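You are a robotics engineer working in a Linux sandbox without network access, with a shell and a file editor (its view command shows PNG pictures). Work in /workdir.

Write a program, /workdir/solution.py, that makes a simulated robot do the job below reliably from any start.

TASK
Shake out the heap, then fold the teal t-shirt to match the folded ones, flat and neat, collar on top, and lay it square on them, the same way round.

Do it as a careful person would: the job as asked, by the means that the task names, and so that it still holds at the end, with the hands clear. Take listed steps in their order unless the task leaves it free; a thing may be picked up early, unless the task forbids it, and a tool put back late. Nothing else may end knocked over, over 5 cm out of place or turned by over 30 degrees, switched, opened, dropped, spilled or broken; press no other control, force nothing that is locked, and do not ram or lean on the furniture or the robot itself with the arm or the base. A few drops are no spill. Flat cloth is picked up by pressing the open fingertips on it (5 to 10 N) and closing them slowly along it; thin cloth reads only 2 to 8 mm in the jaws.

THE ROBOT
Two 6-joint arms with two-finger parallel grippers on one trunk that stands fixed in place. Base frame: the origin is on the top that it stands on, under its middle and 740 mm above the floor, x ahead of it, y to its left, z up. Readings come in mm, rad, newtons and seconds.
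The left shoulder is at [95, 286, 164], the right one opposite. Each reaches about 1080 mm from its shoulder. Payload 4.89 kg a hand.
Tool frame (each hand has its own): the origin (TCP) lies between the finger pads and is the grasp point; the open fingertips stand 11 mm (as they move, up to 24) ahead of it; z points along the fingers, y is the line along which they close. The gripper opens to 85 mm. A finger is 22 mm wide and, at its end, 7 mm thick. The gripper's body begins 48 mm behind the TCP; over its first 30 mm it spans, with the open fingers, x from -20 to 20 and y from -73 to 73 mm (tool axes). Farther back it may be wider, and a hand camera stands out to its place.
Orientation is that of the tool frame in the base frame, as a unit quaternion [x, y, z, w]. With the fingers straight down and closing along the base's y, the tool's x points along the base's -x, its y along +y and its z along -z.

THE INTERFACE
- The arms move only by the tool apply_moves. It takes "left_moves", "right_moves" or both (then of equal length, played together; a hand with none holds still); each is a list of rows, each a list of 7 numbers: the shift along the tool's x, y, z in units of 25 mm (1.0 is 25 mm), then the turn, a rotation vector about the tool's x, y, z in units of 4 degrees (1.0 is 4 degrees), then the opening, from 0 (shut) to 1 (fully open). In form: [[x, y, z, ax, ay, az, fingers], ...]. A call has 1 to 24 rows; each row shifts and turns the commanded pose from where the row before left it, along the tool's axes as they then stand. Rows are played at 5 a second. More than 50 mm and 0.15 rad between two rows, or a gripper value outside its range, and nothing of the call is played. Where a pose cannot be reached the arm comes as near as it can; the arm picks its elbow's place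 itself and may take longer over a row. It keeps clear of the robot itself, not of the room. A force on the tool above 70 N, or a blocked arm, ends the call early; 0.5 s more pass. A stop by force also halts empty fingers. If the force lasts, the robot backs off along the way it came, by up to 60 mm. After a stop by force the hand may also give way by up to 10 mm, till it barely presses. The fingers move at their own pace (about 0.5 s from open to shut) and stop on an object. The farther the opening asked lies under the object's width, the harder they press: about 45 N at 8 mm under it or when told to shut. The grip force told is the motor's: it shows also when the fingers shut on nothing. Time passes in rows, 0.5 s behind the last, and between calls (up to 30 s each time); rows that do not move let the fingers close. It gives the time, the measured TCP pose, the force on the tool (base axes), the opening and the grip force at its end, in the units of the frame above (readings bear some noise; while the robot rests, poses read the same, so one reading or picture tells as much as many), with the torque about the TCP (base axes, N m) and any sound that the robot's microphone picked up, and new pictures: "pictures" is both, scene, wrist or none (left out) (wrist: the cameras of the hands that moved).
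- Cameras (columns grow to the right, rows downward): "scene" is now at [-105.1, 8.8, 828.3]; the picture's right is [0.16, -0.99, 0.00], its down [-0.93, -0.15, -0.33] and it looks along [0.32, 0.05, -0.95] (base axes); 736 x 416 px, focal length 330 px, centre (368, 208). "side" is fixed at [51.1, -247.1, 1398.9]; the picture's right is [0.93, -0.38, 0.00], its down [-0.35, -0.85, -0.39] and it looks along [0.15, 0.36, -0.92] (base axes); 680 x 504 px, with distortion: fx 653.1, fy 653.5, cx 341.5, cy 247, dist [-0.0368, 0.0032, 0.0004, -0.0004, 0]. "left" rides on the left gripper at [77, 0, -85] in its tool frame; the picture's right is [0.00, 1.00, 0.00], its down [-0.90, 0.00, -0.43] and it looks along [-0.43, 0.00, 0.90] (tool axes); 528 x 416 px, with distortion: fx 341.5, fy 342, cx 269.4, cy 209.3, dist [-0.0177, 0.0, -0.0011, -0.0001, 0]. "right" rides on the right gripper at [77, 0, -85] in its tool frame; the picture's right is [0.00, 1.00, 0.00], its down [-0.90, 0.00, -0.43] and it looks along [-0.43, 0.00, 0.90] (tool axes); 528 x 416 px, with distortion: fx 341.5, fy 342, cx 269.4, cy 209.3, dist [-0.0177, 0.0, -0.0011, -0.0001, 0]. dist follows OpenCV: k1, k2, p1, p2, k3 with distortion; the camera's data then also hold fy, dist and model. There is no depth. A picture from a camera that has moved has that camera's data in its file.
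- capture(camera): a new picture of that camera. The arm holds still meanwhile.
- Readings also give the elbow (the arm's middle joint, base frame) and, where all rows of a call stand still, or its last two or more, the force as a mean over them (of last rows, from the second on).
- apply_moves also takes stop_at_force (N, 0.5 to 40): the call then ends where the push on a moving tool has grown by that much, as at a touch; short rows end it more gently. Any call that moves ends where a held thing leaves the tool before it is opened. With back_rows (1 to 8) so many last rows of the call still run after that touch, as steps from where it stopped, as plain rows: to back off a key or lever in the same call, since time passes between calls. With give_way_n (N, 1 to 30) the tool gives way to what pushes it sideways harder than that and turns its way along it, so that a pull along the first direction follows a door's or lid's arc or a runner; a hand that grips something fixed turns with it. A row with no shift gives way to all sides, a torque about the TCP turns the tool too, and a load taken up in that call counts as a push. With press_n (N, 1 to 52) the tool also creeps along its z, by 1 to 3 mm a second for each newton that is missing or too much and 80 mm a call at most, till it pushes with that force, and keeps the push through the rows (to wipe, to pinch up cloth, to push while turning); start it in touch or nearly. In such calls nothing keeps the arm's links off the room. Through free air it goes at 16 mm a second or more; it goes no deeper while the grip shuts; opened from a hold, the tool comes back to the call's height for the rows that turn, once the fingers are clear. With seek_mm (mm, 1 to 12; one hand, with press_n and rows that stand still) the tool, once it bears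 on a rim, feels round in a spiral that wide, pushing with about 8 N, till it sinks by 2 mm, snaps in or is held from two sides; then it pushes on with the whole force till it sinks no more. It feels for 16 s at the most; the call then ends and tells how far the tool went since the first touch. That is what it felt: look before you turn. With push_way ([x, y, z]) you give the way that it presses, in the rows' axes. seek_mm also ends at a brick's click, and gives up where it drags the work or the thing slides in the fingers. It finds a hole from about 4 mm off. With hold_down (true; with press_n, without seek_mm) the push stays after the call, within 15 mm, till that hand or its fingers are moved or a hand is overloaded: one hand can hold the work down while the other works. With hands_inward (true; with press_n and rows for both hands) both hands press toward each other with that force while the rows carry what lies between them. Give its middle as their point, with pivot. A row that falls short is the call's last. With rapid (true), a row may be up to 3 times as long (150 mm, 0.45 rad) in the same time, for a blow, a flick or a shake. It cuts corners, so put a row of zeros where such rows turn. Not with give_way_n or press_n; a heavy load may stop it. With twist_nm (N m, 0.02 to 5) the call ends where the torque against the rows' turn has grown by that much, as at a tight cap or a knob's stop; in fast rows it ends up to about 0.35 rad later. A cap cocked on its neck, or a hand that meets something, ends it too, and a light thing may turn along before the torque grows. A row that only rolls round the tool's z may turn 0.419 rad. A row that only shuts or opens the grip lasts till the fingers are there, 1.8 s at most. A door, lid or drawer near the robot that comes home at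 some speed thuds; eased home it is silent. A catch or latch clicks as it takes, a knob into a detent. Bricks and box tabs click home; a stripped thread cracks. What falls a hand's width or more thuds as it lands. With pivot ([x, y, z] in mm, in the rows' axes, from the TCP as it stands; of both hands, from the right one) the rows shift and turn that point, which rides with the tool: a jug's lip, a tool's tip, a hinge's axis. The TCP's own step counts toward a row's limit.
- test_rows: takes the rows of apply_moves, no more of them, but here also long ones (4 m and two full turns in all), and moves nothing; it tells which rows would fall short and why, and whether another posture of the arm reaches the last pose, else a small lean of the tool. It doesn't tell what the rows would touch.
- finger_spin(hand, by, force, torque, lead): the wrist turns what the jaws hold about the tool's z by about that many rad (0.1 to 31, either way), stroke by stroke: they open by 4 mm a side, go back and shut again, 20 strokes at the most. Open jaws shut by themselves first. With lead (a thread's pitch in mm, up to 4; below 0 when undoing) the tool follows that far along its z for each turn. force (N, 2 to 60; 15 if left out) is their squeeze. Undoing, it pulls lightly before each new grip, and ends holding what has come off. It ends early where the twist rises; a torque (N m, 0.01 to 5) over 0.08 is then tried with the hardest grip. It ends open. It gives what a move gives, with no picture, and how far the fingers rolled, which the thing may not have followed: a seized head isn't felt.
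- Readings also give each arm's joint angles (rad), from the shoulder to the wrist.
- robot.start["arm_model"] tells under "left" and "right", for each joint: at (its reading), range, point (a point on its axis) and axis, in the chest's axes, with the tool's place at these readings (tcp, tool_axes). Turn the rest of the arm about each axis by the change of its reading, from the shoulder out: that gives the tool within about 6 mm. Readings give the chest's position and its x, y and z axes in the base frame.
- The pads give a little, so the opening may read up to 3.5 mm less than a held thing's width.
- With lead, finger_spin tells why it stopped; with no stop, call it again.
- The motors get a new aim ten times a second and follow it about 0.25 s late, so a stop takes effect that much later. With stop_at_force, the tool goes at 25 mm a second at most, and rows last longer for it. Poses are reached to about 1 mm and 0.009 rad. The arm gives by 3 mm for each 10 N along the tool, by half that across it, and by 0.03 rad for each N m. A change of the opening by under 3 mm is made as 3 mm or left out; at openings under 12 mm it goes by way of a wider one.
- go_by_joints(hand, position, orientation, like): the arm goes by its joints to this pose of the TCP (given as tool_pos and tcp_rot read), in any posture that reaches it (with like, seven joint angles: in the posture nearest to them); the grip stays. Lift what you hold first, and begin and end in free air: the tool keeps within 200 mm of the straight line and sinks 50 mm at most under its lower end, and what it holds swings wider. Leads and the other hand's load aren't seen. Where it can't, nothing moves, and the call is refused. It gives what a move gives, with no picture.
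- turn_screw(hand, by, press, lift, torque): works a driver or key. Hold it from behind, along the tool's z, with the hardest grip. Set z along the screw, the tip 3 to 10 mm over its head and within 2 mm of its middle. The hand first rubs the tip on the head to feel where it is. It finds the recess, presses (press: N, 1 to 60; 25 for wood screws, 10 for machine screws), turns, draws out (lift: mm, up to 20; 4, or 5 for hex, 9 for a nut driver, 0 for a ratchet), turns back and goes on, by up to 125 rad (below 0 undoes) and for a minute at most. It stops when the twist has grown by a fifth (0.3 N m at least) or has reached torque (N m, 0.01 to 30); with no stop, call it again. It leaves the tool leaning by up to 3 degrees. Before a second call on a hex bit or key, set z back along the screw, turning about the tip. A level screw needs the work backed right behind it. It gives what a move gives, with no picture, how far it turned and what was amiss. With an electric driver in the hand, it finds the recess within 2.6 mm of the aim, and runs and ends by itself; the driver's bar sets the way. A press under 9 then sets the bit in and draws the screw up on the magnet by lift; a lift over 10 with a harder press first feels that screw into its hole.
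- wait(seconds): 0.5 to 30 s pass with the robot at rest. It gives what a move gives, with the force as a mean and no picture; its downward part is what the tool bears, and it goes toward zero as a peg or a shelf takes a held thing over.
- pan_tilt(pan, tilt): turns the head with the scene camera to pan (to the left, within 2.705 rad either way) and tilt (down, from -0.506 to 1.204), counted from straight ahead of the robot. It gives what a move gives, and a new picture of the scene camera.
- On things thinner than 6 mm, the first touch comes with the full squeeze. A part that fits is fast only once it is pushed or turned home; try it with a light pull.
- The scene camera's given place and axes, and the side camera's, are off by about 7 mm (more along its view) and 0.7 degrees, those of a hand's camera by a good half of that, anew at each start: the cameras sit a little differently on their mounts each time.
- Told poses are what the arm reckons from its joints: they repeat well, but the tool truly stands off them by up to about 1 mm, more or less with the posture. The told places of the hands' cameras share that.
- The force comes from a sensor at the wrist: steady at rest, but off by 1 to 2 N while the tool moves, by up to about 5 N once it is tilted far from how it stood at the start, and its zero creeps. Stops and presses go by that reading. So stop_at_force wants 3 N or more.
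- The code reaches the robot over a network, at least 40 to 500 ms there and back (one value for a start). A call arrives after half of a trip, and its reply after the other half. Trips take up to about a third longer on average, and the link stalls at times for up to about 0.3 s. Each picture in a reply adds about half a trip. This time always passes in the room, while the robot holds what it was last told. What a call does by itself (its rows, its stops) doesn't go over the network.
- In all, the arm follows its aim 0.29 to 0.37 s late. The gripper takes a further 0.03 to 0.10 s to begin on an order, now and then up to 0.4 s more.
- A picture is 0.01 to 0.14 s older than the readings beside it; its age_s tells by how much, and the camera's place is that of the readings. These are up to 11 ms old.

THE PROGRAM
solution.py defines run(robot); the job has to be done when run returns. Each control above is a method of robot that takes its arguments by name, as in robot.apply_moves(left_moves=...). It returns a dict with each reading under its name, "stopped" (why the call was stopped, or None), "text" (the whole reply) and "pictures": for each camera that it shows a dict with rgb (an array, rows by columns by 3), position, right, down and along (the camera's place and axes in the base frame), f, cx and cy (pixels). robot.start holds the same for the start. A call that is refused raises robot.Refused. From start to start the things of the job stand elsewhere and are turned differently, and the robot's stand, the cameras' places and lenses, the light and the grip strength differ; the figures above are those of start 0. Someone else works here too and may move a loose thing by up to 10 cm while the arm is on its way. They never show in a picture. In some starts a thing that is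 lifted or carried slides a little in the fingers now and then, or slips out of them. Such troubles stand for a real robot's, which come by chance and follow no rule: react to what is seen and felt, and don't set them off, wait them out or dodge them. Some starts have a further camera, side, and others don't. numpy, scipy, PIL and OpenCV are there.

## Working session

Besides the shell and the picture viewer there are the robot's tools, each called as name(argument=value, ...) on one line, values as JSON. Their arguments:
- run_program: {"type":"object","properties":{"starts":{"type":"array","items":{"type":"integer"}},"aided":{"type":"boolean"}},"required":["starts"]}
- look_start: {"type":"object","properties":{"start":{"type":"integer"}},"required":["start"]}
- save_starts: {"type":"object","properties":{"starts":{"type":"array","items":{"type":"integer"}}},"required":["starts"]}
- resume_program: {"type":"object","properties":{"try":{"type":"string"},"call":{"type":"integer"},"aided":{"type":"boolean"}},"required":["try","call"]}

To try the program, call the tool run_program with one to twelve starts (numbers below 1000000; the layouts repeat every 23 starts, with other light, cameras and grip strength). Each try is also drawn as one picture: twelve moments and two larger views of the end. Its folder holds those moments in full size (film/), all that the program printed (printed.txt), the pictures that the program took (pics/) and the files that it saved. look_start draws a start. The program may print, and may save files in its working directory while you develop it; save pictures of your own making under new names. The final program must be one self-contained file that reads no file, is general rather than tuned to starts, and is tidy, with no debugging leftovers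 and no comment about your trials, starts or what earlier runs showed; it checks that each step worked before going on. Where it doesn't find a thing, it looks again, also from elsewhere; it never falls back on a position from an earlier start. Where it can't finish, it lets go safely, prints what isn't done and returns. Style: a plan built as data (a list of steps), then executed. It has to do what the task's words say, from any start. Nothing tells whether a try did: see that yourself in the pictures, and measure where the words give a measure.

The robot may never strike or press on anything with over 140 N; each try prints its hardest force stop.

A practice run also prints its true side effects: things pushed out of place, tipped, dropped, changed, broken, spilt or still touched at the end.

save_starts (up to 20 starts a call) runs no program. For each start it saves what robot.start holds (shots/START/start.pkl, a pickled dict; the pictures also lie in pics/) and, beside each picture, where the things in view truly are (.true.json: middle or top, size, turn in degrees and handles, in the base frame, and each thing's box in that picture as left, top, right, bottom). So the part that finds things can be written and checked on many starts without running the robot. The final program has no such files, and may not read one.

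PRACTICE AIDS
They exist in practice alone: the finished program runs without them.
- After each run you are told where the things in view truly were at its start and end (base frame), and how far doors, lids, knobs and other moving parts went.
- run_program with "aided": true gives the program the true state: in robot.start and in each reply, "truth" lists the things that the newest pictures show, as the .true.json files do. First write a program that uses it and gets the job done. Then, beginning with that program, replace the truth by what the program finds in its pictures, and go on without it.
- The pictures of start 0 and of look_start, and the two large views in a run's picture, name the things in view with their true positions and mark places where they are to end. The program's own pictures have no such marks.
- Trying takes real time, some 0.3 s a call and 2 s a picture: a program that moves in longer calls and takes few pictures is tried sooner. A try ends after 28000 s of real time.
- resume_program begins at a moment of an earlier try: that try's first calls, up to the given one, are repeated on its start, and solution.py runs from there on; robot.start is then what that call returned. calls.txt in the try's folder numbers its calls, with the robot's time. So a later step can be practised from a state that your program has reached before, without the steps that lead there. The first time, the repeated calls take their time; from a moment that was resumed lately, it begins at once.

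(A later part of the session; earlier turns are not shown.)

```bash
cd /workdir && cat src/j_job.py
```

```text
# ---------------------------------------------------------------- the job

BODY = both_sides(HALF_EDGE[8:11], 12)
HEM = resampled(np.array([[-240.0, 150.0], [-240.0, -150.0]]), 12)
SHOULDERS = both_sides(HALF_EDGE[:5], 12)
ENDS = np.vstack([HEM, SHOULDERS])[abs(np.vstack([HEM, SHOULDERS])[:, 1]) < 85]
OPEN_SIDE, FOLDED_SIDE = resampled(HALF_EDGE[8:11], 10), Frame((0, FOLD_LINE), FOLD_TAPER)(np.outer(range(-220, 160, 10), [1, 0]))
STICKS_OUT, SLEEVES_OUT = FOLD_LINE + 38, 188.0
MOST_GUESSES, MOST_LAYS, ROPE_AREA = 5, 3, 5e4

# How far from the neck, along the edge, the shoulders are taken: to spread the shirt, to lay it on its bed,
# and to do that again where the collar has flopped over.
WIDE_ARCS, LAY_ARCS, NARROW_ARCS = (235, 210, 185, 150), (180, 165, 195, 150), (160, 145, 130)
# Half spans of the hanging shirt: held by its hem, and the least when held by a side or across.
HEM_HALVES, SIDE_HALF, ACROSS_HALF = (133.0, 193.0), 176.0, 205.0
# The distances between two corners that suit the top edge from the neck to a sleeve's end.
SLEEVE_TOP = (226.0, 265.0)

# How the shirt last hung: by what, whether it was laid face up (None if not known), at which half span,
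# over which frame it was laid and where the left and the right hand let go.
Hung = collections.namedtuple("Hung", "by face_up half frame ends", defaults=(None, None, None, None))


class Spoilt(Trouble):
    """The shirt lies so that trying the same step again is of no use."""


class Sight:
    """The shirt as it was seen from above."""

    def __init__(self, view, cloth):
        self.view, self.cloth = view, cloth
        self.line, self.depth, self.clear = outline(cloth), depth_in(cloth), depth_in(view.seen)
        self.bends = bends(self.line)

    def grip_at(self, index, reach=26.0):
        """A place for a pinch inside a point of the outline: the middle of the cloth within reach of it."""
        return GRID[self.cloth & (norm(GRID - self.line[index]) < reach)].mean(0)

    def yaw_at(self, index):
        return bearing(self.line[(index + 8) % len(self.line)] - self.line[index - 8])

    def face_up(self, rim_width=8.0):
        """Whether some of the print shows, leaving a rim out."""
        return area((self.depth > rim_width) & self.view.seen & ~self.view.teal & ~self.view.wood) > 300

    def sides(self, middle, arc, face_up=False):
        """The indices that far along the outline from an index: the one on the wearer's left first, where that is the neck."""
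        return [(middle + side * int(arc / CELL)) % len(self.line) for side in ((-1, 1) if face_up else (1, -1))]

    def peaks(self, score, apart):
        """Indices on the outline with the highest scores, each well apart from those before it."""
        while np.isfinite(score.max()):
            index = int(np.argmax(score))
            yield index
            score = np.where(norm(self.line - self.line[index]) < apart, -np.inf, score)

    def tips(self, reach, count):
        """Indices of the sharp corners that reach farthest."""
        return list(itertools.islice(self.peaks(reach + 35 * np.minimum(self.bends, 1.6), 35), count))


class Worker(Eyes):
    """Finds the shirt on the table and handles it."""

    def __init__(self, robot):
        super().__init__(robot)
        self.site = self.trail = self.lane = self.bed = self.sight = self.region = None
        self.lowest = 0.0

    def cloth_in(self, view, near):
        """The shirt's mask in a view: the teal near a place that is not the pile's."""
        cloths = [blob for blob in blobs(solid(view.hide(self.site.pile_box)) & (self.site.table > -120)) if area(blob) > 2500]
        if not cloths:
            raise Trouble("the shirt is not seen")
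        return max(cloths, key=lambda blob: area(blob & (norm(GRID - near) < 300)) + 0.01 * area(blob))

    def expect(self, frame, shape, lowest=0.0):
        """Notes where the shirt is being laid, and on which side of the frame its part that hung lowest will lie."""
        points = frame(resampled(np.vstack([shape, shape[:1]]), 70))
        self.region, self.lowest = points[sample(self.site.table, points) > -40], frame.angle + lowest

    def see(self, height=4.0):
        """The shirt, seen anew unless it has not been touched since."""
        if self.sight is None:
            if self.region is None:
                self.travel(ASIDE, opening=dict.fromkeys(HANDS, 1.0))
                rough = self.cloth_in(self.head_view((300, 0, 0), 15.0), self.lane.origin)
                self.region = outline(grown(hull(rough), 60), 70)
            points, self.region = self.region, None
            view = self.look(points, height)
            cloth = self.cloth_in(view, points.mean(0))
            unseen = grown(cloth, 8) & ~view.seen & (self.site.free > 12) & (self.site.board > 30)
            if area(unseen) > 500:
                view.add(self.look(GRID[unseen].mean(0) + rim(np.array([120, 120]), 60), height).hide(self.site.pile_box))
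                cloth = self.cloth_in(view, points.mean(0))
            self.sight, self.region = Sight(view, cloth), outline(grown(hull(cloth), 30), 70)
        return self.sight

    def locate_pile(self, table, places, top=PILE_TOP):
        for place in places:
            pile = measure_pile(self.look(place + rim(PILE_HALF + 45, 60), top - 5))
            if pile is not None:
                self.site = Site(table, pile)
                self.keep_off = self.site.pile_rods
                return
        raise Trouble("the pile is not seen")

    def holds(self, hand):
        return self.opening[hand] == 0 and self.width(hand) > 1.0

    def check_hold(self, hands):
        if not all(self.holds(hand) for hand in hands):
            raise Trouble("the cloth is not in the fingers")

    def approach(self, poses, others=ASIDE, floor=120.0):
        """Brings the opened fingers down to the first of each hand's poses."""
        if not poses:
            raise Trouble("the arms have no room to take the cloth there")
        self.sight = None
        hover = {hand: (stops[0][0] + HOVER * UP, stops[0][1]) for hand, stops in poses.items()}
        self.travel({**others, **hover}, floor, opening=dict.fromkeys(poses, PINCH_OPENING / 85))
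        self.go(legs(poses, None, 1))

    def squeeze(self, hands, anchor=None):
        """Presses the fingertips on the cloth and shuts them; the finger nearer to an anchor point stays where it is."""
        rows, widths = {}, np.linspace(PINCH_OPENING, 20.0, 4) if anchor is None else np.linspace(PINCH_OPENING, 12.5, 5)
        for hand in hands:
            side = 0 if anchor is None else np.sign(self.axes(hand)[:2, 1] @ (anchor - self.tip(hand)[:2]))
            closing = [[0, side * (widths[0] - widths[1]) / 50, 0, 0, 0, 0, width / 85] for width in widths]
            rows[hand] = [[0] * 6 + [widths[0] / 85], *closing, [0] * 7]
        self.send(rows, press_n=PINCH_FORCE)
        self.check_hold(hands)

    def pinch(self, poses, anchor=None, **options):
        """Pinches the cloth at the first of each hand's poses, and returns the rest of them."""
        self.approach(poses, **options)
        self.squeeze(poses, anchor)
        return legs(poses, 1)

    def take(self, lead, poses):
        """Pinches the cloth with both hands, one of them first where it has a lead; returns the rest of the poses."""
        if lead:
            self.go(self.pinch(lead), speed=200)
            self.pinch({hand: stops for hand, stops in poses.items() if hand not in lead}, others={}, floor=200.0)
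        else:
            self.pinch(poses)
        return legs(poses, 1)

    def put(self, poses, speed):
        """Carries the cloth through the poses, lets go at the last but one and draws off toward the last."""
        self.go(legs(poses, None, -1), speed=speed)
        self.grip(dict.fromkeys(poses, 0.4))
        with contextlib.suppress(Trouble):
            self.go(legs(poses, -1))

    def shake(self, hands, way, slack=np.zeros(3)):
        """Swings the hands to and fro along a level direction, after each has given the cloth some slack."""
        stroke = at(90 * way, 30)
        if self.track_room(self.lines({hand: [(self.place(hand) + stroke, self.axes(hand))] for hand in hands})) < 0:
            stroke = -80 * UP
        shifts = [0 * stroke] + [stroke, 0 * stroke, -stroke, 0 * stroke] * 2 + [0 * stroke] * 2
        self.send({hand: [[*self.axes(hand).T @ shift / 25, 0, 0, 0, 0] for shift in [-SIDE[hand] * slack] + shifts]
                   for hand in hands}, rapid=True)
        self.check_hold(hands)

    def hang(self, poses):
        """Lifts the shirt through the poses, draws it taut on the way to the last of them and shakes it.

        Returns half the span at which it was taut."""
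        self.go(legs(poses, None, -1), speed=350)
        self.check_hold(HANDS)
        self.go(legs(poses, -1), stop_at_force=3, speed=60)
        self.check_hold(HANDS)
        span = self.tip("left") - self.tip("right")
        self.shake(HANDS, -perp(unit(span[:2])), 10 * unit(span))
        return norm(span) / 2

    def lay(self, poses, above=1):
        """Lets the hanging shirt come to rest after so many poses, and lays it down along the others."""
        self.go(legs(poses, None, above), rest=3)
        self.check_hold(HANDS)
        self.put(legs(poses, above), 240)

    def lay_line(self, poses):
        """Hangs the shirt from one hand, shakes it and lays it along the trail."""
        self.go(legs(poses, None, 2), speed=400)
        self.check_hold(poses)
        self.expect(self.trail, CORNERS * [TRAIL_HALF + 50, 110], np.pi)
        self.shake(poses, self.trail.axes[0])
        self.put(legs(poses, 2), 300)

    def push(self, poses):
        """Sets the open fingertips down beside the board and shoves it along."""
        (hand, (above, down, *_)), = poses.items()
        self.travel({**ASIDE, hand: above}, 160.0, opening=dict.fromkeys(HANDS, 1.0))
        self.go({hand: [(down[0] + 70 * UP, down[1])]})
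        self.go({hand: [down]}, stop_at_force=8)
        landed = self.place(hand)[2] < down[0][2] + 2.5
        if landed:
            self.go(legs(poses, 2, 3), stop_at_force=30)
        self.go({hand: [(place + at((self.place(hand) - poses[hand][2][0])[:2], 0), axes) for place, axes in poses[hand][3:]]})
        if not landed:
            raise Trouble("the fingers do not get down beside the board")

    def let_go(self):
        """Lowers what the hands hold onto the table, opens them and lifts them off it."""
        holding = tuple(hand for hand in HANDS if self.holds(hand) and self.tip(hand)[2] > 150)
        shut = [hand for hand in HANDS if self.opening[hand] < 0.9]
        with contextlib.suppress(Trouble):
            if holding:
                self.region, self.lowest = None, self.lane.angle
                middle = np.mean([self.tip(hand)[:2] for hand in holding], 0)
                for end in (-60, 30):
                    poses = self.onward(holding, [[Station(at(0.7 * (self.tip(hand)[:2] - middle) + self.lane([along, 0]), z), self.yaw(hand))
                                                   for along, z in ((FAR_END - 80, self.tip(hand)[2]), (end, 70))] for hand in holding], TURNS_ROUND)
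                    if poses:
                        self.go(poses)
                        break
        with contextlib.suppress(Trouble):
            if shut:
                self.sight = None
                self.grip(dict.fromkeys(shut, 0.5))
                self.shift({hand: max(5.0, 150 - self.tip(hand)[2]) * UP for hand in shut})
        self.unwind()


class Job(Worker):
    """The steps of the job. Each checks what it began with or left, and raises Trouble where that is amiss."""

    def __init__(self, robot):
        super().__init__(robot)
        self.home = self.aside = self.shirt = self.lift = None
        self.pushed = self.on_pile = False
        self.guesses = self.lays = self.retry = 0
        self.hung, self.arcs = Hung("nothing"), LAY_ARCS

    def choose_places(self, site):
        self.lane, self.bed = choose_lane(site), choose_bed(site)
        self.trail = self.lane and self.bed and choose_trail(self.site, self.lane)
        return self.trail is not None

    def survey(self):
        self.keep_off = self.sight = None
        self.travel(ASIDE, opening=dict.fromkeys(HANDS, 1.0))
        view = self.head_view((300, 0, 0), 0.0)
        rough = find_pile(view.level(PILE_TOP - 5))
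        self.locate_pile(find_table(view), ([] if rough is None else [rough.origin]) + [np.array([330.0, y]) for y in (400, -400, 0)])
        self.home = self.home or self.site.pile
        self.aside = next((site.pile.origin for site in roomy_sites(self.site)[:4] if self.choose_places(site)), None)
        if self.aside is None:
            raise Trouble("no place on the table is fit for folding")
        self.region = outline(grown(hull(self.cloth_in(view, self.lane.origin)), 60), 70)

    def move_board(self, goal, cloth=None):
        """Pushes the board with its pile, square to how it first stood, until it is seen near the goal."""
        for count in range(5):
            with contextlib.suppress(Trouble) if count or self.retry else contextlib.nullcontext():
                self.locate_pile(self.site.table, [self.site.pile.origin, goal], PILE_TOP + 20 * self.on_pile)
            site = Site(self.site.table, Frame(self.site.pile.origin, self.home.angle))
            pushes = plan_pushes(site, goal) or plan_pushes(site, goal, 30.0)
            if not pushes:
                return
            (_, (start, axes), (end, _), *_), = pushes[0].values()
            if cloth and sample(cloth.depth, start + np.outer([-46, 46], axes[:, 1])).max() > -8:
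                raise Spoilt("the shirt lies where the board has to be pushed")
            self.pushed = True
            self.push(pushes[0])
            self.site = Site(site.table, Frame(site.pile.origin + (end - start)[:2] * (1 - PUSH_RUN_UP / norm(end - start)), site.pile.angle))

    def make_room(self):
        if norm(self.site.pile.origin - self.aside) > 45:
            self.move_board(self.aside, self.see())
            if not self.choose_places(self.site):
                raise Trouble("there is no room for folding")
            self.aside = self.site.pile.origin

    def put_back(self):
        if self.pushed:
            self.move_board(self.home.origin)
            if norm(self.site.pile.origin - self.home.origin) > 35:
                raise Trouble("the board is not back in its place")

    def lift_heap(self):
        """Takes the top layer near the shirt's middle, feeling down for it step by step, and shakes the shirt out from there."""
        base, self.on_pile = PILE_TOP * self.on_pile, False
        if base:
            spots = self.site.pile(self.dice.uniform(-50, 50, (12, 2)))
        else:
            depth, middle = np.minimum(self.see().depth, self.site.free - 20), GRID[self.see().cloth].mean(0)
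            spots = GRID[depth >= min(45.0, 0.7 * depth.max())]
< truncated lines 294-347 >
...       for take in self.shoulder_takes(sight, neck, [arc], order):
                yield Hung("shoulders", order > 0), take

    def hem_takes(self, sight):
        """Takes at the hem's corners, if it shows: first the one that will leave the shirt with the right face up for its bed."""
        misfit, middle, half = find_hem(sight.line, self.lowest)
        if misfit > {"shoulders": 11.0, "sleeves": 6.5}.get(self.hung.by, 5.0):
            return
        yaw = bearing(sight.line[(middle + 50) % len(sight.line)] - sight.line[middle - 50])
        face_up, turned = self.hung.face_up, bool(reversal(self.bed))
        if face_up is None:
            flap_shows_gem = area(sight.view.purple & grown(sight.cloth, 6)) > 100
            face_up = sight.face_up(20.0) or not (flap_shows_gem or turned)
        grips = np.array([sight.grip_at(index) for index in sight.sides(middle, -half, face_up != turned)])
        for order, inward in ((1, perp(heading(yaw))), (-1, None)):
            turns = [self.site.pinch_turns(grip, yaw, corner_turns(-np.sign((grip - grips.mean(0)) @ heading(yaw)))) for grip in grips[::order]]
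            if all(turns):
                yield Hung("hem"), Take(grips[::order], [yaw, yaw], turns, inward)

    def tip_takes(self, sight, by, firsts, seconds):
        """Takes at two tips, one from each list of indices."""
        left = perp(heading(self.lane.angle / 2))
        for _, *pair in sorted((i + j, first, second) for i, first in enumerate(firsts) for j, second in enumerate(seconds)):
            pair.sort(key=lambda index: -sight.line[index] @ left)
            grips, yaws = np.array([sight.grip_at(index, 30) for index in pair]), [sight.yaw_at(index) for index in pair]
            turns = [self.site.pinch_turns(grip, yaw, TURNS_ROUND) for grip, yaw in zip(grips, yaws)]
            if all(turns) and norm(grips[0] - grips[1]) > 130:
                yield Hung(by), Take(grips, yaws, turns, None)
                if unit(grips[0] - grips[1]) @ left < 0.5:
                    yield Hung(by), Take(grips[::-1], yaws[::-1], turns[::-1], None)

    def guessed_takes(self, sight):
        """Takes for a shirt that shows neither neck nor hem, by the span at which it hung and by the shape of what hung lowest."""
        along, across = Frame((0, 0), self.lowest).local(sight.line).T
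        lowest = sight.tips(along, 3)
        if self.hung.ends is not None:
            corners = [sight.tips(along + 0.7 * side * across, 2) for side in (1, -1)]
            best = [tips[0] for tips in corners]
            apart, sharp = norm(np.subtract(*sight.line[best])), sight.bends[best].min() > 0.9
            if self.hung.half > ACROSS_HALF and (apart > SLEEVE_TOP[1] or (sharp and apart < SLEEVE_TOP[0])):
                yield from self.tip_takes(sight, "corners", *corners)
            # From a sleeve's tip the edge runs straighter and flatter toward the other sleeve than toward the armpit.
            straighter = -np.diff(norm(sight.line[sight.sides(lowest[0], 160)] - sight.line[lowest[0]]))[0]
            flatter = -np.diff(along[sight.sides(lowest[0], 130)])[0]
            if self.hung.half < SIDE_HALF and (abs(straighter) < 15 or sight.bends[lowest[0]] < 1.05):
                yield from self.wide_takes(sight, self.far_peak(sight))
            held = self.hung.ends[int(straighter + 0.25 * flatter < 0)]
            yield from self.tip_takes(sight, "sleeves", lowest[:2], sight.tips(-norm(sight.line - held), 3))
        for low in lowest:
            yield from self.tip_takes(sight, "ends", [low], sight.tips(norm(sight.line - sight.line[low]), 4))

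    def takes(self, sight):
        """All takes for spreading the shirt, the most promising first, each with how it will then hang."""
        yield from self.hem_takes(sight)
        yield from self.wide_takes(sight, self.neck_in(sight))
        self.guesses += 1
        if self.guesses <= MOST_GUESSES and (self.hung.ends is None or area(sight.cloth) > ROPE_AREA):
            yield from self.guessed_takes(sight)

    def spread_once(self, sight):
        """Takes the shirt with both hands, stretches it, shakes it and spreads it on the lane."""
        for hung, take in self.takes(sight):
            lift = plan_lift(self.site, take, self.lane, lane_ways)
            if lift:
                break
        else:
            raise Spoilt("the shirt is still tangled")
        poses = self.take(*lift)
        self.hung, self.lays = Hung("nothing"), 0
        half = self.hang(poses)
        if hung.by in ("hem", "corners"):
            hung = Hung("hem" if HEM_HALVES[0] < half < HEM_HALVES[1] else "corners")
        for share, turns in ((1.0, TURNS_ROUND[:3]), (0.8, TURNS_ROUND[:3]), (0.7, (1.5, -1.5, 2.4, -2.4, 0.0))):
            for _, ways in spreading_options(self.site, self.lane, [self.yaw(hand) for hand in HANDS], share * (half - 8)):
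                poses = self.onward(HANDS, ways, turns)
                if poses:
                    self.expect(self.lane, np.vstack([LANE_EDGE, LANE_EDGE[::-1] * [1, -1]]) * [1.12, 1.25])
                    self.lay(poses)
                    self.hung = hung._replace(half=half, frame=self.lane, ends=np.array([way[-2].tip[:2] for way in ways]))
                    return
        raise Trouble("the arms have no room to spread the shirt")

    def plan_lay(self, sight):
        """Plans the lift by the shoulders that leads onto the bed, and tells whether there is one."""
        takes = self.shoulder_takes(sight, self.neck_in(sight), self.arcs if self.lays < MOST_LAYS else ())
        self.lift = next((lift for lift in (plan_lift(self.site, take, self.bed, shoulder_ways) for take in takes) if lift), None)
        return self.lift is not None

    def spread_out(self):
        """Goes from corners to corners until the shoulders can be taken."""
        while not self.plan_lay(self.see()):
            if self.now["clock"] > TIME_LIMIT:
                raise Trouble("the time is up")
            self.spread_once(self.see())

    def lay_flat(self):
        """Takes the shirt by its shoulders, shakes it and lays it face down on its bed."""
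        self.lays += 1
        poses, hands, count = self.take(*self.lift), hands_for(self.bed), len(bed_ways(self.bed, (0, 0), 0)[0])
        self.hung = Hung("nothing")
        half = self.hang(legs(poses, None, -count))
        self.expect(self.bed, EDGE * 1.06, np.pi)
        ways = bed_ways(self.bed, squared([self.yaw(hand) for hand in hands], self.bed), half - 6)
        self.lay(self.onward(hands, ways) or legs(poses, -count), 2)
        self.shirt, self.hung = self.bed, Hung("shoulders", False, half, self.bed)

    def in_sight(self, sight, model):
        """The points of a model of the shirt that are seen on the open table."""
        points = self.shirt(model)
        return model[(sample(self.site.free, points) > 5) & (sample(sight.clear, points) > 8)]

    def refit(self, sight, model):
        for scale in (20.0, 8.0):
            shown = self.in_sight(sight, model)
            if len(shown) < len(model) / 4:
                raise Spoilt("too little of the shirt is seen")
            self.shirt, _ = fit_edge(sight.depth, shown, self.shirt, scale)

    def flatness(self, sight):
        """How far the sides, the hem and the shoulders lie off their places, the share in creases and the sleeves' reach."""
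        self.refit(sight, np.vstack([BODY, HEM, SHOULDERS]))
        off = [np.percentile([0, *abs(sample(sight.depth, self.shirt(self.in_sight(sight, model))))], 90) for model in (BODY, HEM, SHOULDERS)]
        across = self.shirt.local(sight.line)[:, 1]
        sleeves = [(side * across).max() for side in (1, -1) if len(self.in_sight(sight, np.array([[90, side * (SLEEVES_OUT + 10)]])))]
        return (*off, creases(sight.view, filled(self.shirt(CORNERS * [225, 150]))), min(sleeves, default=SLEEVES_OUT))

    def check_flat(self):
        sight = self.see()
        sides, hem, shoulders, creased, sleeves = self.flatness(sight)
        self.arcs = NARROW_ARCS if shoulders > 18 else LAY_ARCS
        if sides > 14 or hem > 14 or shoulders > 18 or creased > 0.05 or sight.face_up():
            raise Spoilt("the shirt does not lie flat and face down")
        if sleeves < SLEEVES_OUT and self.plan_lay(sight):
            raise Spoilt("a sleeve lies under the body")

    def fold(self, poses, toward, speed):
        """Pinches an edge without drawing the shirt along, and carries it over to where a mirror shows the pinch."""
        rest = self.pinch(poses, self.shirt.origin)
        for hand, stops in rest.items():
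            drift = (self.place(hand) - poses[hand][0][0])[:2]
            shares = np.minimum(1, np.arange(1, len(stops) + 1) / (len(stops) - 1))
            rest[hand] = [(place + at(drift - 2 * share * (drift @ toward) * toward, 0), axes) for (place, axes), share in zip(stops, shares)]
        self.put(rest, speed)

    def fold_grips(self, sight, side):
        """Where to take what sticks out beyond the fold on one side, best first: at the sleeve and the hem, or at one of them."""
        (along, out), found = (self.shirt.local(sight.line) * [1, side]).T, []
        for region, best, slant, count in ((along > -70, 112, 0.5, 7), (along <= -70, -260, 0.25, 3)):
            score = np.where(region & (out > STICKS_OUT), out - slant * abs(along - best), -np.inf)
            grips = (sight.grip_at(index, 22) for index in sight.peaks(score, 28))
            grips = itertools.islice((grip for grip in grips if self.site.pinch_turns(grip, self.shirt.angle)), count)
            found.append([(rank / count, self.shirt.local(grip) * [1, side]) for rank, grip in enumerate(grips)])
        pairs = sorted(itertools.product(*found), key=lambda pair: pair[0][0] + pair[1][0])
        return [[grip for _, grip in pair] for pair in pairs] + [[grip] for grips in found for _, grip in grips]

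    def fold_side(self, side):
        """Folds the right side (-1) or, after it, the left one (1) onto the back."""
        for attempt in range(4):
            sight = self.see(8.0)
            edges = [FOLDED_SIDE if attempt else OPEN_SIDE, (FOLDED_SIDE if side > 0 else OPEN_SIDE) * [1, -1]]
            self.refit(sight, np.vstack([ENDS, *edges]) * [1, side])
            options = self.fold_grips(sight, side)
            if not options:
                return
            plans = filter(None, (self.site.plan(*side_ways(self.shirt, side, grips))[1] for grips in options))
            self.fold([None, *itertools.islice(plans, 1 + self.retry)][-1], self.shirt.axes[1], 140)
        raise Spoilt("the side does not stay folded")

    def box(self, sight, length):
        """The frame and the half sizes of the folded shirt, which has to be square and of about this half length."""
        frame, half, misses = fit_box(sight.line, self.shirt)
        if abs(half - [length, FOLD_LINE + 2]).max() > 16 or misses.max() > 24 or misses.min() < -32:
            raise Spoilt("the shirt is not folded square")
        return frame, half

    def fold_half(self):
        sight = self.see(8.0)
        self.shirt, half = self.box(sight, 230)
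        local = self.shirt.local(sight.line)
        hem = local[local[:, 0] < 30 - half[0]]
        corners = [[hem[np.argsort(abs(hem[:, 1] - 0.78 * across))[:8], 0].mean(), across] for across in (hem[:, 1].max(), hem[:, 1].min())]
        self.fold(plan_half_fold(self.site, self.shirt, np.array(corners), local[:, 0].max())[1], self.shirt.axes[0], 160)
        self.expect(self.shirt, CORNERS * [160, 150] + [117, 0])

    def stack(self):
        self.locate_pile(self.site.table, [self.site.pile.origin])
        packet, half = self.box(self.see(18.0), PILE_HALF[0])
        poses = self.pinch(plan_stack(self.site, Frame(packet([-half[0], 0]), packet.angle))[1], packet.origin)
        self.go(legs(poses, None, -5), speed=180, rest=2)
        self.check_hold(HANDS)
        self.on_pile = True
        self.put(legs(poses, -5), 120)

    def neatness(self):
        """Of the shirt on the pile: where its collar lies, its turn, how far its edges lie beyond the pile's and how far a part sticks out."""
        pile = self.site.pile
        view = self.look(pile(rim(PILE_HALF + 70, 60)), PILE_TOP + 15)
        cloths = blobs(solid(view) & filled(pile(CORNERS * (PILE_HALF + 120))))
        printed = cloths and find_print(view, cloths[0])
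        if not printed:
            raise Spoilt("the print is not on top")
        box, half, misses = fit_box(outline(cloths[0]), pile)
        beyond = (abs(pile.local(box(CORNERS * half))) - PILE_HALF).max()
        return (*pile.local(printed(HALF_EDGE[0])), wrap(printed.angle + np.pi - pile.angle), beyond, misses.max())

    def check_stack(self):
        along, across, turn, beyond, out = self.neatness()
        if abs(along - COLLAR_AT) > 25 or abs(across) > 24 or abs(turn) > 0.17 or beyond > 22 or out > 13:
            raise Spoilt("the shirt does not lie neatly on the pile")


Step = collections.namedtuple("Step", "name action tries back")
PLAN = [
    Step("survey the table", Job.survey, 3, "survey the table"),
    Step("shake out the heap", Job.lift_heap, 4, "survey the table"),
    Step("push the pile aside if room is short", Job.make_room, 3, "shake out the heap"),
    Step("shake it out from a tip", Job.hang_by_tip, 3, "shake out the heap"),
    Step("spread it out", Job.spread_out, 3, "shake it out from a tip"),
    Step("lay it face down", Job.lay_flat, 1, "spread it out"),
    Step("check that it lies flat", Job.check_flat, 2, "spread it out"),
    Step("fold the right side in", lambda job: job.fold_side(-1), 3, "shake out the heap"),
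    Step("fold the left side in", lambda job: job.fold_side(1), 3, "shake out the heap"),
    Step("fold it in half", Job.fold_half, 3, "shake out the heap"),
    Step("lay it on the pile", Job.stack, 3, "shake out the heap"),
    Step("check it on the pile", Job.check_stack, 3, "shake out the heap"),
    Step("push the pile back", Job.put_back, 3, "push the pile back"),
]
TIME_LIMIT, MOST_TROUBLES = 1500.0, 80


def run(robot):
    job, names = Job(robot), [step.name for step in PLAN]
    index = troubles = 0
    while index < len(PLAN) and troubles < MOST_TROUBLES and job.now["clock"] < TIME_LIMIT:
        step = PLAN[index]
        try:
            step.action(job)
            index, job.retry = index + 1, 0
        except Trouble as trouble:
            print(f"{step.name}: {trouble}")
            job.let_go()
            job.retry, troubles = job.retry + 1, troubles + 1
            if isinstance(trouble, Spoilt) or job.retry >= step.tries:
                index, job.retry = names.index(step.back), 0
    job.let_go()
    with contextlib.suppress(Trouble):
        if index < len(PLAN):
            job.retry = 1
            job.put_back()
    with contextlib.suppress(Trouble):
        job.travel(DONE, opening=dict.fromkeys(HANDS, 1.0))
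    if index < len(PLAN):
        print("Not done: " + "; ".join(names[index:]))
```

```bash
cd /workdir && sed -n 288,352p src/j_job.py; cat src/c_hold.py
```

```text
        base, self.on_pile = PILE_TOP * self.on_pile, False
        if base:
            spots = self.site.pile(self.dice.uniform(-50, 50, (12, 2)))
        else:
            depth, middle = np.minimum(self.see().depth, self.site.free - 20), GRID[self.see().cloth].mean(0)
            spots = GRID[depth >= min(45.0, 0.7 * depth.max())]
            spots = [spots[np.argmin(norm(spots - middle - self.dice.normal(size=2) * scatter))] for scatter in range(15, 75, 5)]
        plans = (self.site.plan([trail_way(self.trail, pinch_at(spot, 0.0, base + 34))], [TURNS_ROUND])[1] for spot in spots)
        poses = next((poses for poses in plans if poses), None)
        self.approach(poses)
        hand, = poses
        for drop in (12, 11, 0):
            self.grip({hand: 0.0})
            if self.holds(hand):
                break
            self.shift({hand: -max(drop, 1) * UP}, opening={hand: PINCH_OPENING / 85})
        else:
            if base:
                raise Trouble("the shirt is not on the pile")
            self.squeeze(poses)
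        self.lay_line(legs(poses, 1))

    def hang_by_tip(self):
        """Shakes the shirt out from the tip that hung lowest, so that it lies with two opposite corners at its ends."""
        sight = self.see()
        for tip in sight.tips(sight.line @ heading(self.lowest), 5):
            pinch = pinch_at(sight.grip_at(tip), sight.yaw_at(tip))
            turns = self.site.pinch_turns(pinch.tip[:2], pinch.yaw, TURNS_ROUND)
            poses = turns and self.site.plan([trail_way(self.trail, pinch)], [turns])[1]
            if poses:
                self.hung, self.guesses, self.lays = Hung("one tip"), 0, 0
                return self.lay_line(self.pinch(poses))
        raise Spoilt("no tip of the shirt can be taken")

    def far_peak(self, sight):
        """The index of the point of the outline that lies farthest ahead in the middle of where the shirt was laid."""
        along, across = self.hung.frame.local(sight.line).T
        return int(np.argmax(along - 2 * abs(across)))

    def neck_in(self, sight):
        """The index of the neck on the outline, or None where the shoulders do not show."""
        printed, due = find_print(sight.view, sight.cloth), self.hung.by == "hem" or self.hung.frame is self.bed
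        neck, misfit = find_neck(sight.line, printed(HALF_EDGE[0]) if printed else sight.line[self.far_peak(sight)] if due else None)
        width = np.ptp(sight.line @ unit(np.subtract(*sight.line[sight.sides(neck, 110)])))
        return neck if (misfit < 3.2 if due else misfit < 2.4 and area(sight.cloth) > 8e4 and width > 330) else None

    def shoulder_takes(self, sight, neck, arcs, order=1):
        """Takes on both sides of the neck; with order 1 the wearer's left one comes first."""
        for arc in () if neck is None else arcs:
            spots = sight.sides(neck, order * arc, sight.face_up())
            yaws = [sight.yaw_at(spot) for spot in spots]
            grips = sight.line[spots] + 8 * np.array([perp(heading(yaw)) for yaw in yaws])
            turns = [self.site.pinch_turns(grip, yaw, EDGE_TURNS) for grip, yaw in zip(grips, yaws)]
            if all(turns):
                yield Take(grips, yaws, turns, None)

    def wide_takes(self, sight, neck):
        """Takes at the sleeves on both sides of the neck, each with how the shirt will then lie."""
        for arc, order in itertools.product(WIDE_ARCS, (1, -1)):
            for take in self.shoulder_takes(sight, neck, [arc], order):
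                yield Hung("shoulders", order > 0), take

    def hem_takes(self, sight):
        """Takes at the hem's corners, if it shows: first the one that will leave the shirt with the right face up for its bed."""
        misfit, middle, half = find_hem(sight.line, self.lowest)


# ---------------------------------------------------------------- ways of the fingertips
# A way is a list of stations. A station's lean is a level vector that points where the fingers point;
# its length is their angle from the plumb line. Its load is the capsules of hanging cloth that the arm
# should not brush. None in a way stands for the hand as it is.

Station = collections.namedtuple("Station", "tip yaw lean pinch load", defaults=((0.0, 0.0), False, None))
Choices = collections.namedtuple("Choices", "places axes starts ends offsets costs joints")

TIP_AHEAD, OPEN_TIP_AHEAD, HOVER = 22.0, 11.0, 40.0
ASIDE = {hand: (at((230, 770 * SIDE[hand]), 330), fingers_down(0.9 * SIDE[hand])) for hand in HANDS}
REST = {hand: (at((500, 470 * SIDE[hand]), 300), fingers_down(0.0)) for hand in HANDS}
DONE = {hand: (at((510, 190 * SIDE[hand]), 320), fingers_down(0.0)) for hand in HANDS}
PARKED = {hand: inverse(hand, *ASIDE[hand])[0] for hand in HANDS}
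LEANS = [[0.0, 0.0]] + [size * heading(k * np.pi / 4) for size in (0.18, 0.36, 0.58, 0.8) for k in range(8)]
FREEDOM = np.array([[*lean, twist] for twist in (0.0, 0.55, -0.55) for lean in LEANS])
FINGER_CORNERS = np.array([[x, side * y, z] for x in (-11, 11) for side in (-1, 1) for y, z in ((24, TIP_AHEAD), (64, -40))])
PINCH_LEANS = np.array([0.0, 0.15, -0.15, 0.3, -0.3, 0.45, -0.45, 0.6, -0.6, 0.72, -0.72])


def leaning(yaws, leans):
    """Tool axes for yaws and leans."""
    return spin(np.c_[leans[:, 1], -leans[:, 0], 0 * yaws]) @ spin(np.outer(yaws, UP)) @ fingers_down(0.0)


def yaw_of(axes):
    swing = np.cross(axes[:, 2], -UP)
    upright = spin(unit(swing) * np.arctan2(norm(swing), -axes[2, 2])) @ axes
    return bearing(-upright[:, 0])


def shortfall(room):
    return np.maximum(0, 28 - room) / 25 + 100 * (room < LEAST_ROOM)


def standing(hand, q):
    """The one choice of a hand that stays as it is."""
    places, axes, links = forward(hand, q)
    return Choices(places, axes, links[0], links[1], np.zeros((1, 3)), np.zeros(1), np.atleast_2d(q))


def choices(hand, station, keep_off, rival):
    """The poses near a station, best first.

    A pinch may lean only along the fingers' width, so that both touch. rival is the other hand's place."""
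    tip, yaw, lean, pinch, load = station
    offsets = np.outer(PINCH_LEANS, [*heading(yaw), 0]) if pinch else FREEDOM
    axes = leaning(yaw + offsets[:, 2], lean + offsets[:, :2])
    places = tip - TIP_AHEAD * axes[:, :, 2]
    lifts = np.maximum(0, 2 - places[:, 2] - (axes[:, 2] @ FINGER_CORNERS.T).min(1))
    places[:, 2] += lifts
    q = inverse(hand, places, axes)
    links, room = links_at(hand, q), own_room(hand, q)
    if pinch:
        room = np.minimum(room, own_room(hand, inverse(hand, places + HOVER * UP, axes)))
    if keep_off is not None:
        room = np.minimum(room, gap(part(links, slice(3, 10)), keep_off) + 15)
    costs = (1.0 if tip[2] < 90 else 0.4) * norm(offsets) + lifts / 30 + shortfall(room) + 100 * (norm(lean + offsets[:, :2]) > 1.02)
    if load is not None:
        costs += np.clip(32 - gap(part(links, slice(0, 5)), load), 0, 90) / 18 + abs(offsets[:, :2] @ heading(yaw)) + abs(offsets[:, 2])
    crowding = np.maximum(0, 260 - norm(links[1][:, 5:8, :2] - rival[:2]).min(1)) / 120
    order = np.argsort(costs + crowding)
    order = order[costs[order] < 100]
    return Choices(*(field[order] for field in (places, axes, links[0], links[1], offsets, costs, np.nan_to_num(q))))


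def way_choices(hand, way, turn, other_way, keep_off, idle):
    """The choices at each station of a way with its yaws turned, or None where one has none."""
    found, waiting = [], forward(OTHER[hand], idle[OTHER[hand]])[0][0]
    for station, other in zip(way, other_way):
        found.append(choices(hand, station._replace(yaw=station.yaw + turn), keep_off, other.tip if other else waiting)
                     if station else standing(hand, idle[hand]))
        if not len(found[-1].costs):
            return None
    return found


def leg_costs(hand, start, end):
    """What the room along the straight leg costs, for each choice at its end (rows) and at its start."""
    shifts = end.places[:, None] - start.places
    turns = Rotation.from_matrix((np.swapaxes(start.axes, 1, 2) @ end.axes[:, None]).reshape(-1, 3, 3)).as_rotvec()
    room = [own_room(hand, inverse(hand, start.places + share * shifts, start.axes @ spin(share * turns).reshape(*shifts.shape, 3)))
            for share in (0.35, 0.65)]
    return shortfall(np.min(room, 0) + 2).reshape(shifts.shape[:2])


def best_poses(found, idle, kept, mind_legs):
    """The cheapest run through the first choices of one or both hands, as its cost and each hand's poses."""
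    count = len(next(iter(found.values())))
    runs = [[Choices(*(field[:kept] for field in options)) for options in found.get(hand, [standing(hand, idle[hand])] * count)]
            for hand in HANDS]
    total, sources = 0.0, []
    for k, (left, right) in enumerate(zip(*runs)):
        if k:
            left_step, right_step = (0.5 * norm(run[k].offsets[:, None] - run[k - 1].offsets)
                                     + 100 * (norm(run[k].joints[:, None] - run[k - 1].joints) > 3)
                                     + (leg_costs(hand, *run[k - 1:k + 1]) if mind_legs and hand in found else 0)
                                     for hand, run in zip(HANDS, runs))
            left_sums = left_step[:, :, None] + total
            right_sums = left_sums.min(1)[:, None] + right_step
            sources.append((left_sums.argmin(1), right_sums.argmin(2)))
            total = right_sums.min(2)
        apart = room_between((left.starts[:, None], left.ends[:, None]), (right.starts, right.ends))
        total = total + left.costs[:, None] + right.costs + shortfall(apart) * (len(left.costs) * len(right.costs) > 1)
        if total.min() >= 100:
            return 100.0, None
    picks = [np.unravel_index(np.argmin(total), total.shape)]
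    for left_source, right_source in reversed(sources):
        picks.insert(0, (left_source[picks[0][0], right_source[picks[0]]], right_source[picks[0]]))
    return float(total.min()), {hand: [(options.places[pick[k]], options.axes[pick[k]]) for options, pick in zip(runs[k], picks)]
                                for k, hand in enumerate(HANDS) if hand in found}


def passable(poses, idle):
    """Whether the arms have room all along the straight legs between their poses."""
    q = {hand: inverse(hand, *through(stops, 5))[1:] for hand, stops in poses.items()}
    return (all(own_room(hand, track).min() > 2 and np.abs(np.diff(track, axis=0)).max() < 2 for hand, track in q.items())
            and room_between(*(links_at(hand, q.get(hand, idle[hand])) for hand in HANDS)).min() > 2)


def plan_ways(ways, turns=None, hands=None, keep_off=None, idle=PARKED):
    """Shares out one or two ways among the hands; returns the cost and each hand's poses (None where nothing fits).

    turns lists for each way the changes of its yaw that would do as well; idle holds the arms' joints as they stand."""
    trials = []
    for order in [hands] if hands else itertools.permutations(HANDS, len(ways)):
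        options = []
        for k, (hand, way) in enumerate(zip(order, ways)):
            other_way = ways[1 - k] if len(ways) == 2 else [None] * len(way)
            options.append([])
            for turn, flip in itertools.product(turns[k] if turns else (0.0,), (0.0, np.pi) if way[0] and way[0].pinch else (0.0,)):
                found = way_choices(hand, way, turn + flip, other_way, keep_off, idle)
                if found:
                    options[-1].append((0.4 * abs(wrap(2 * turn)), sum(station.costs.min() for station in found), found))
            if not options[-1]:
                break
        for pair in itertools.product(*options):
            trials.append((sum(extra + least for extra, least, _ in pair), sum(extra for extra, _, _ in pair),
                           {hand: found for hand, (_, _, found) in zip(order, pair)}))
    trials.sort(key=lambda trial: trial[0])
    best = (100.0, None)
    for kept, count in ((16, 20), (44, 6)):
        for least, extra, found in trials[:count]:
            for mind_legs in (False, True) if least < best[0] - 0.2 else ():
                cost, poses = best_poses(found, idle, kept, mind_legs)
                if cost + extra < best[0] and passable(poses, idle):
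                    best = (cost + extra, poses)
                if cost + extra >= best[0]:
                    break
        if best[1]:
            break
    return best


def legs(poses, first=None, last=None):
    return {hand: stops[first:last] for hand, stops in poses.items()}


class Hands(Arms):
    """Moves told by where the fingertips go."""

    def tip(self, hand):
        return self.place(hand) + TIP_AHEAD * self.axes(hand)[:, 2]

    def yaw(self, hand):
        return yaw_of(self.axes(hand))

    def postures(self):
        return {hand: self.joints(hand) for hand in HANDS}

    def unwind(self):
        """Takes an arm that has slipped into another posture back into the one that all ways are planned for."""
        for hand in HANDS:
            for place, axes in (REST[hand], ASIDE[hand]):
                if not norm(inverse(hand, *self.pose(hand))[0] - self.joints(hand)) < 0.3:
                    with contextlib.suppress(Trouble):
                        self.call("go_by_joints", hand=hand, position=place.tolist(), orientation=Rotation.from_matrix(axes).as_quat().tolist(),
                                  like=np.insert(inverse(hand, place, axes)[0], 2, 0.0).tolist())

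    def onward(self, hands, ways, turns=(0.0,)):
        """Poses that take the hands from where they are along their ways, or None."""
        _, poses = plan_ways([[None, *way] for way in ways], [turns] * len(ways), hands, self.keep_off, self.postures())
        return poses and legs(poses, 1)
```

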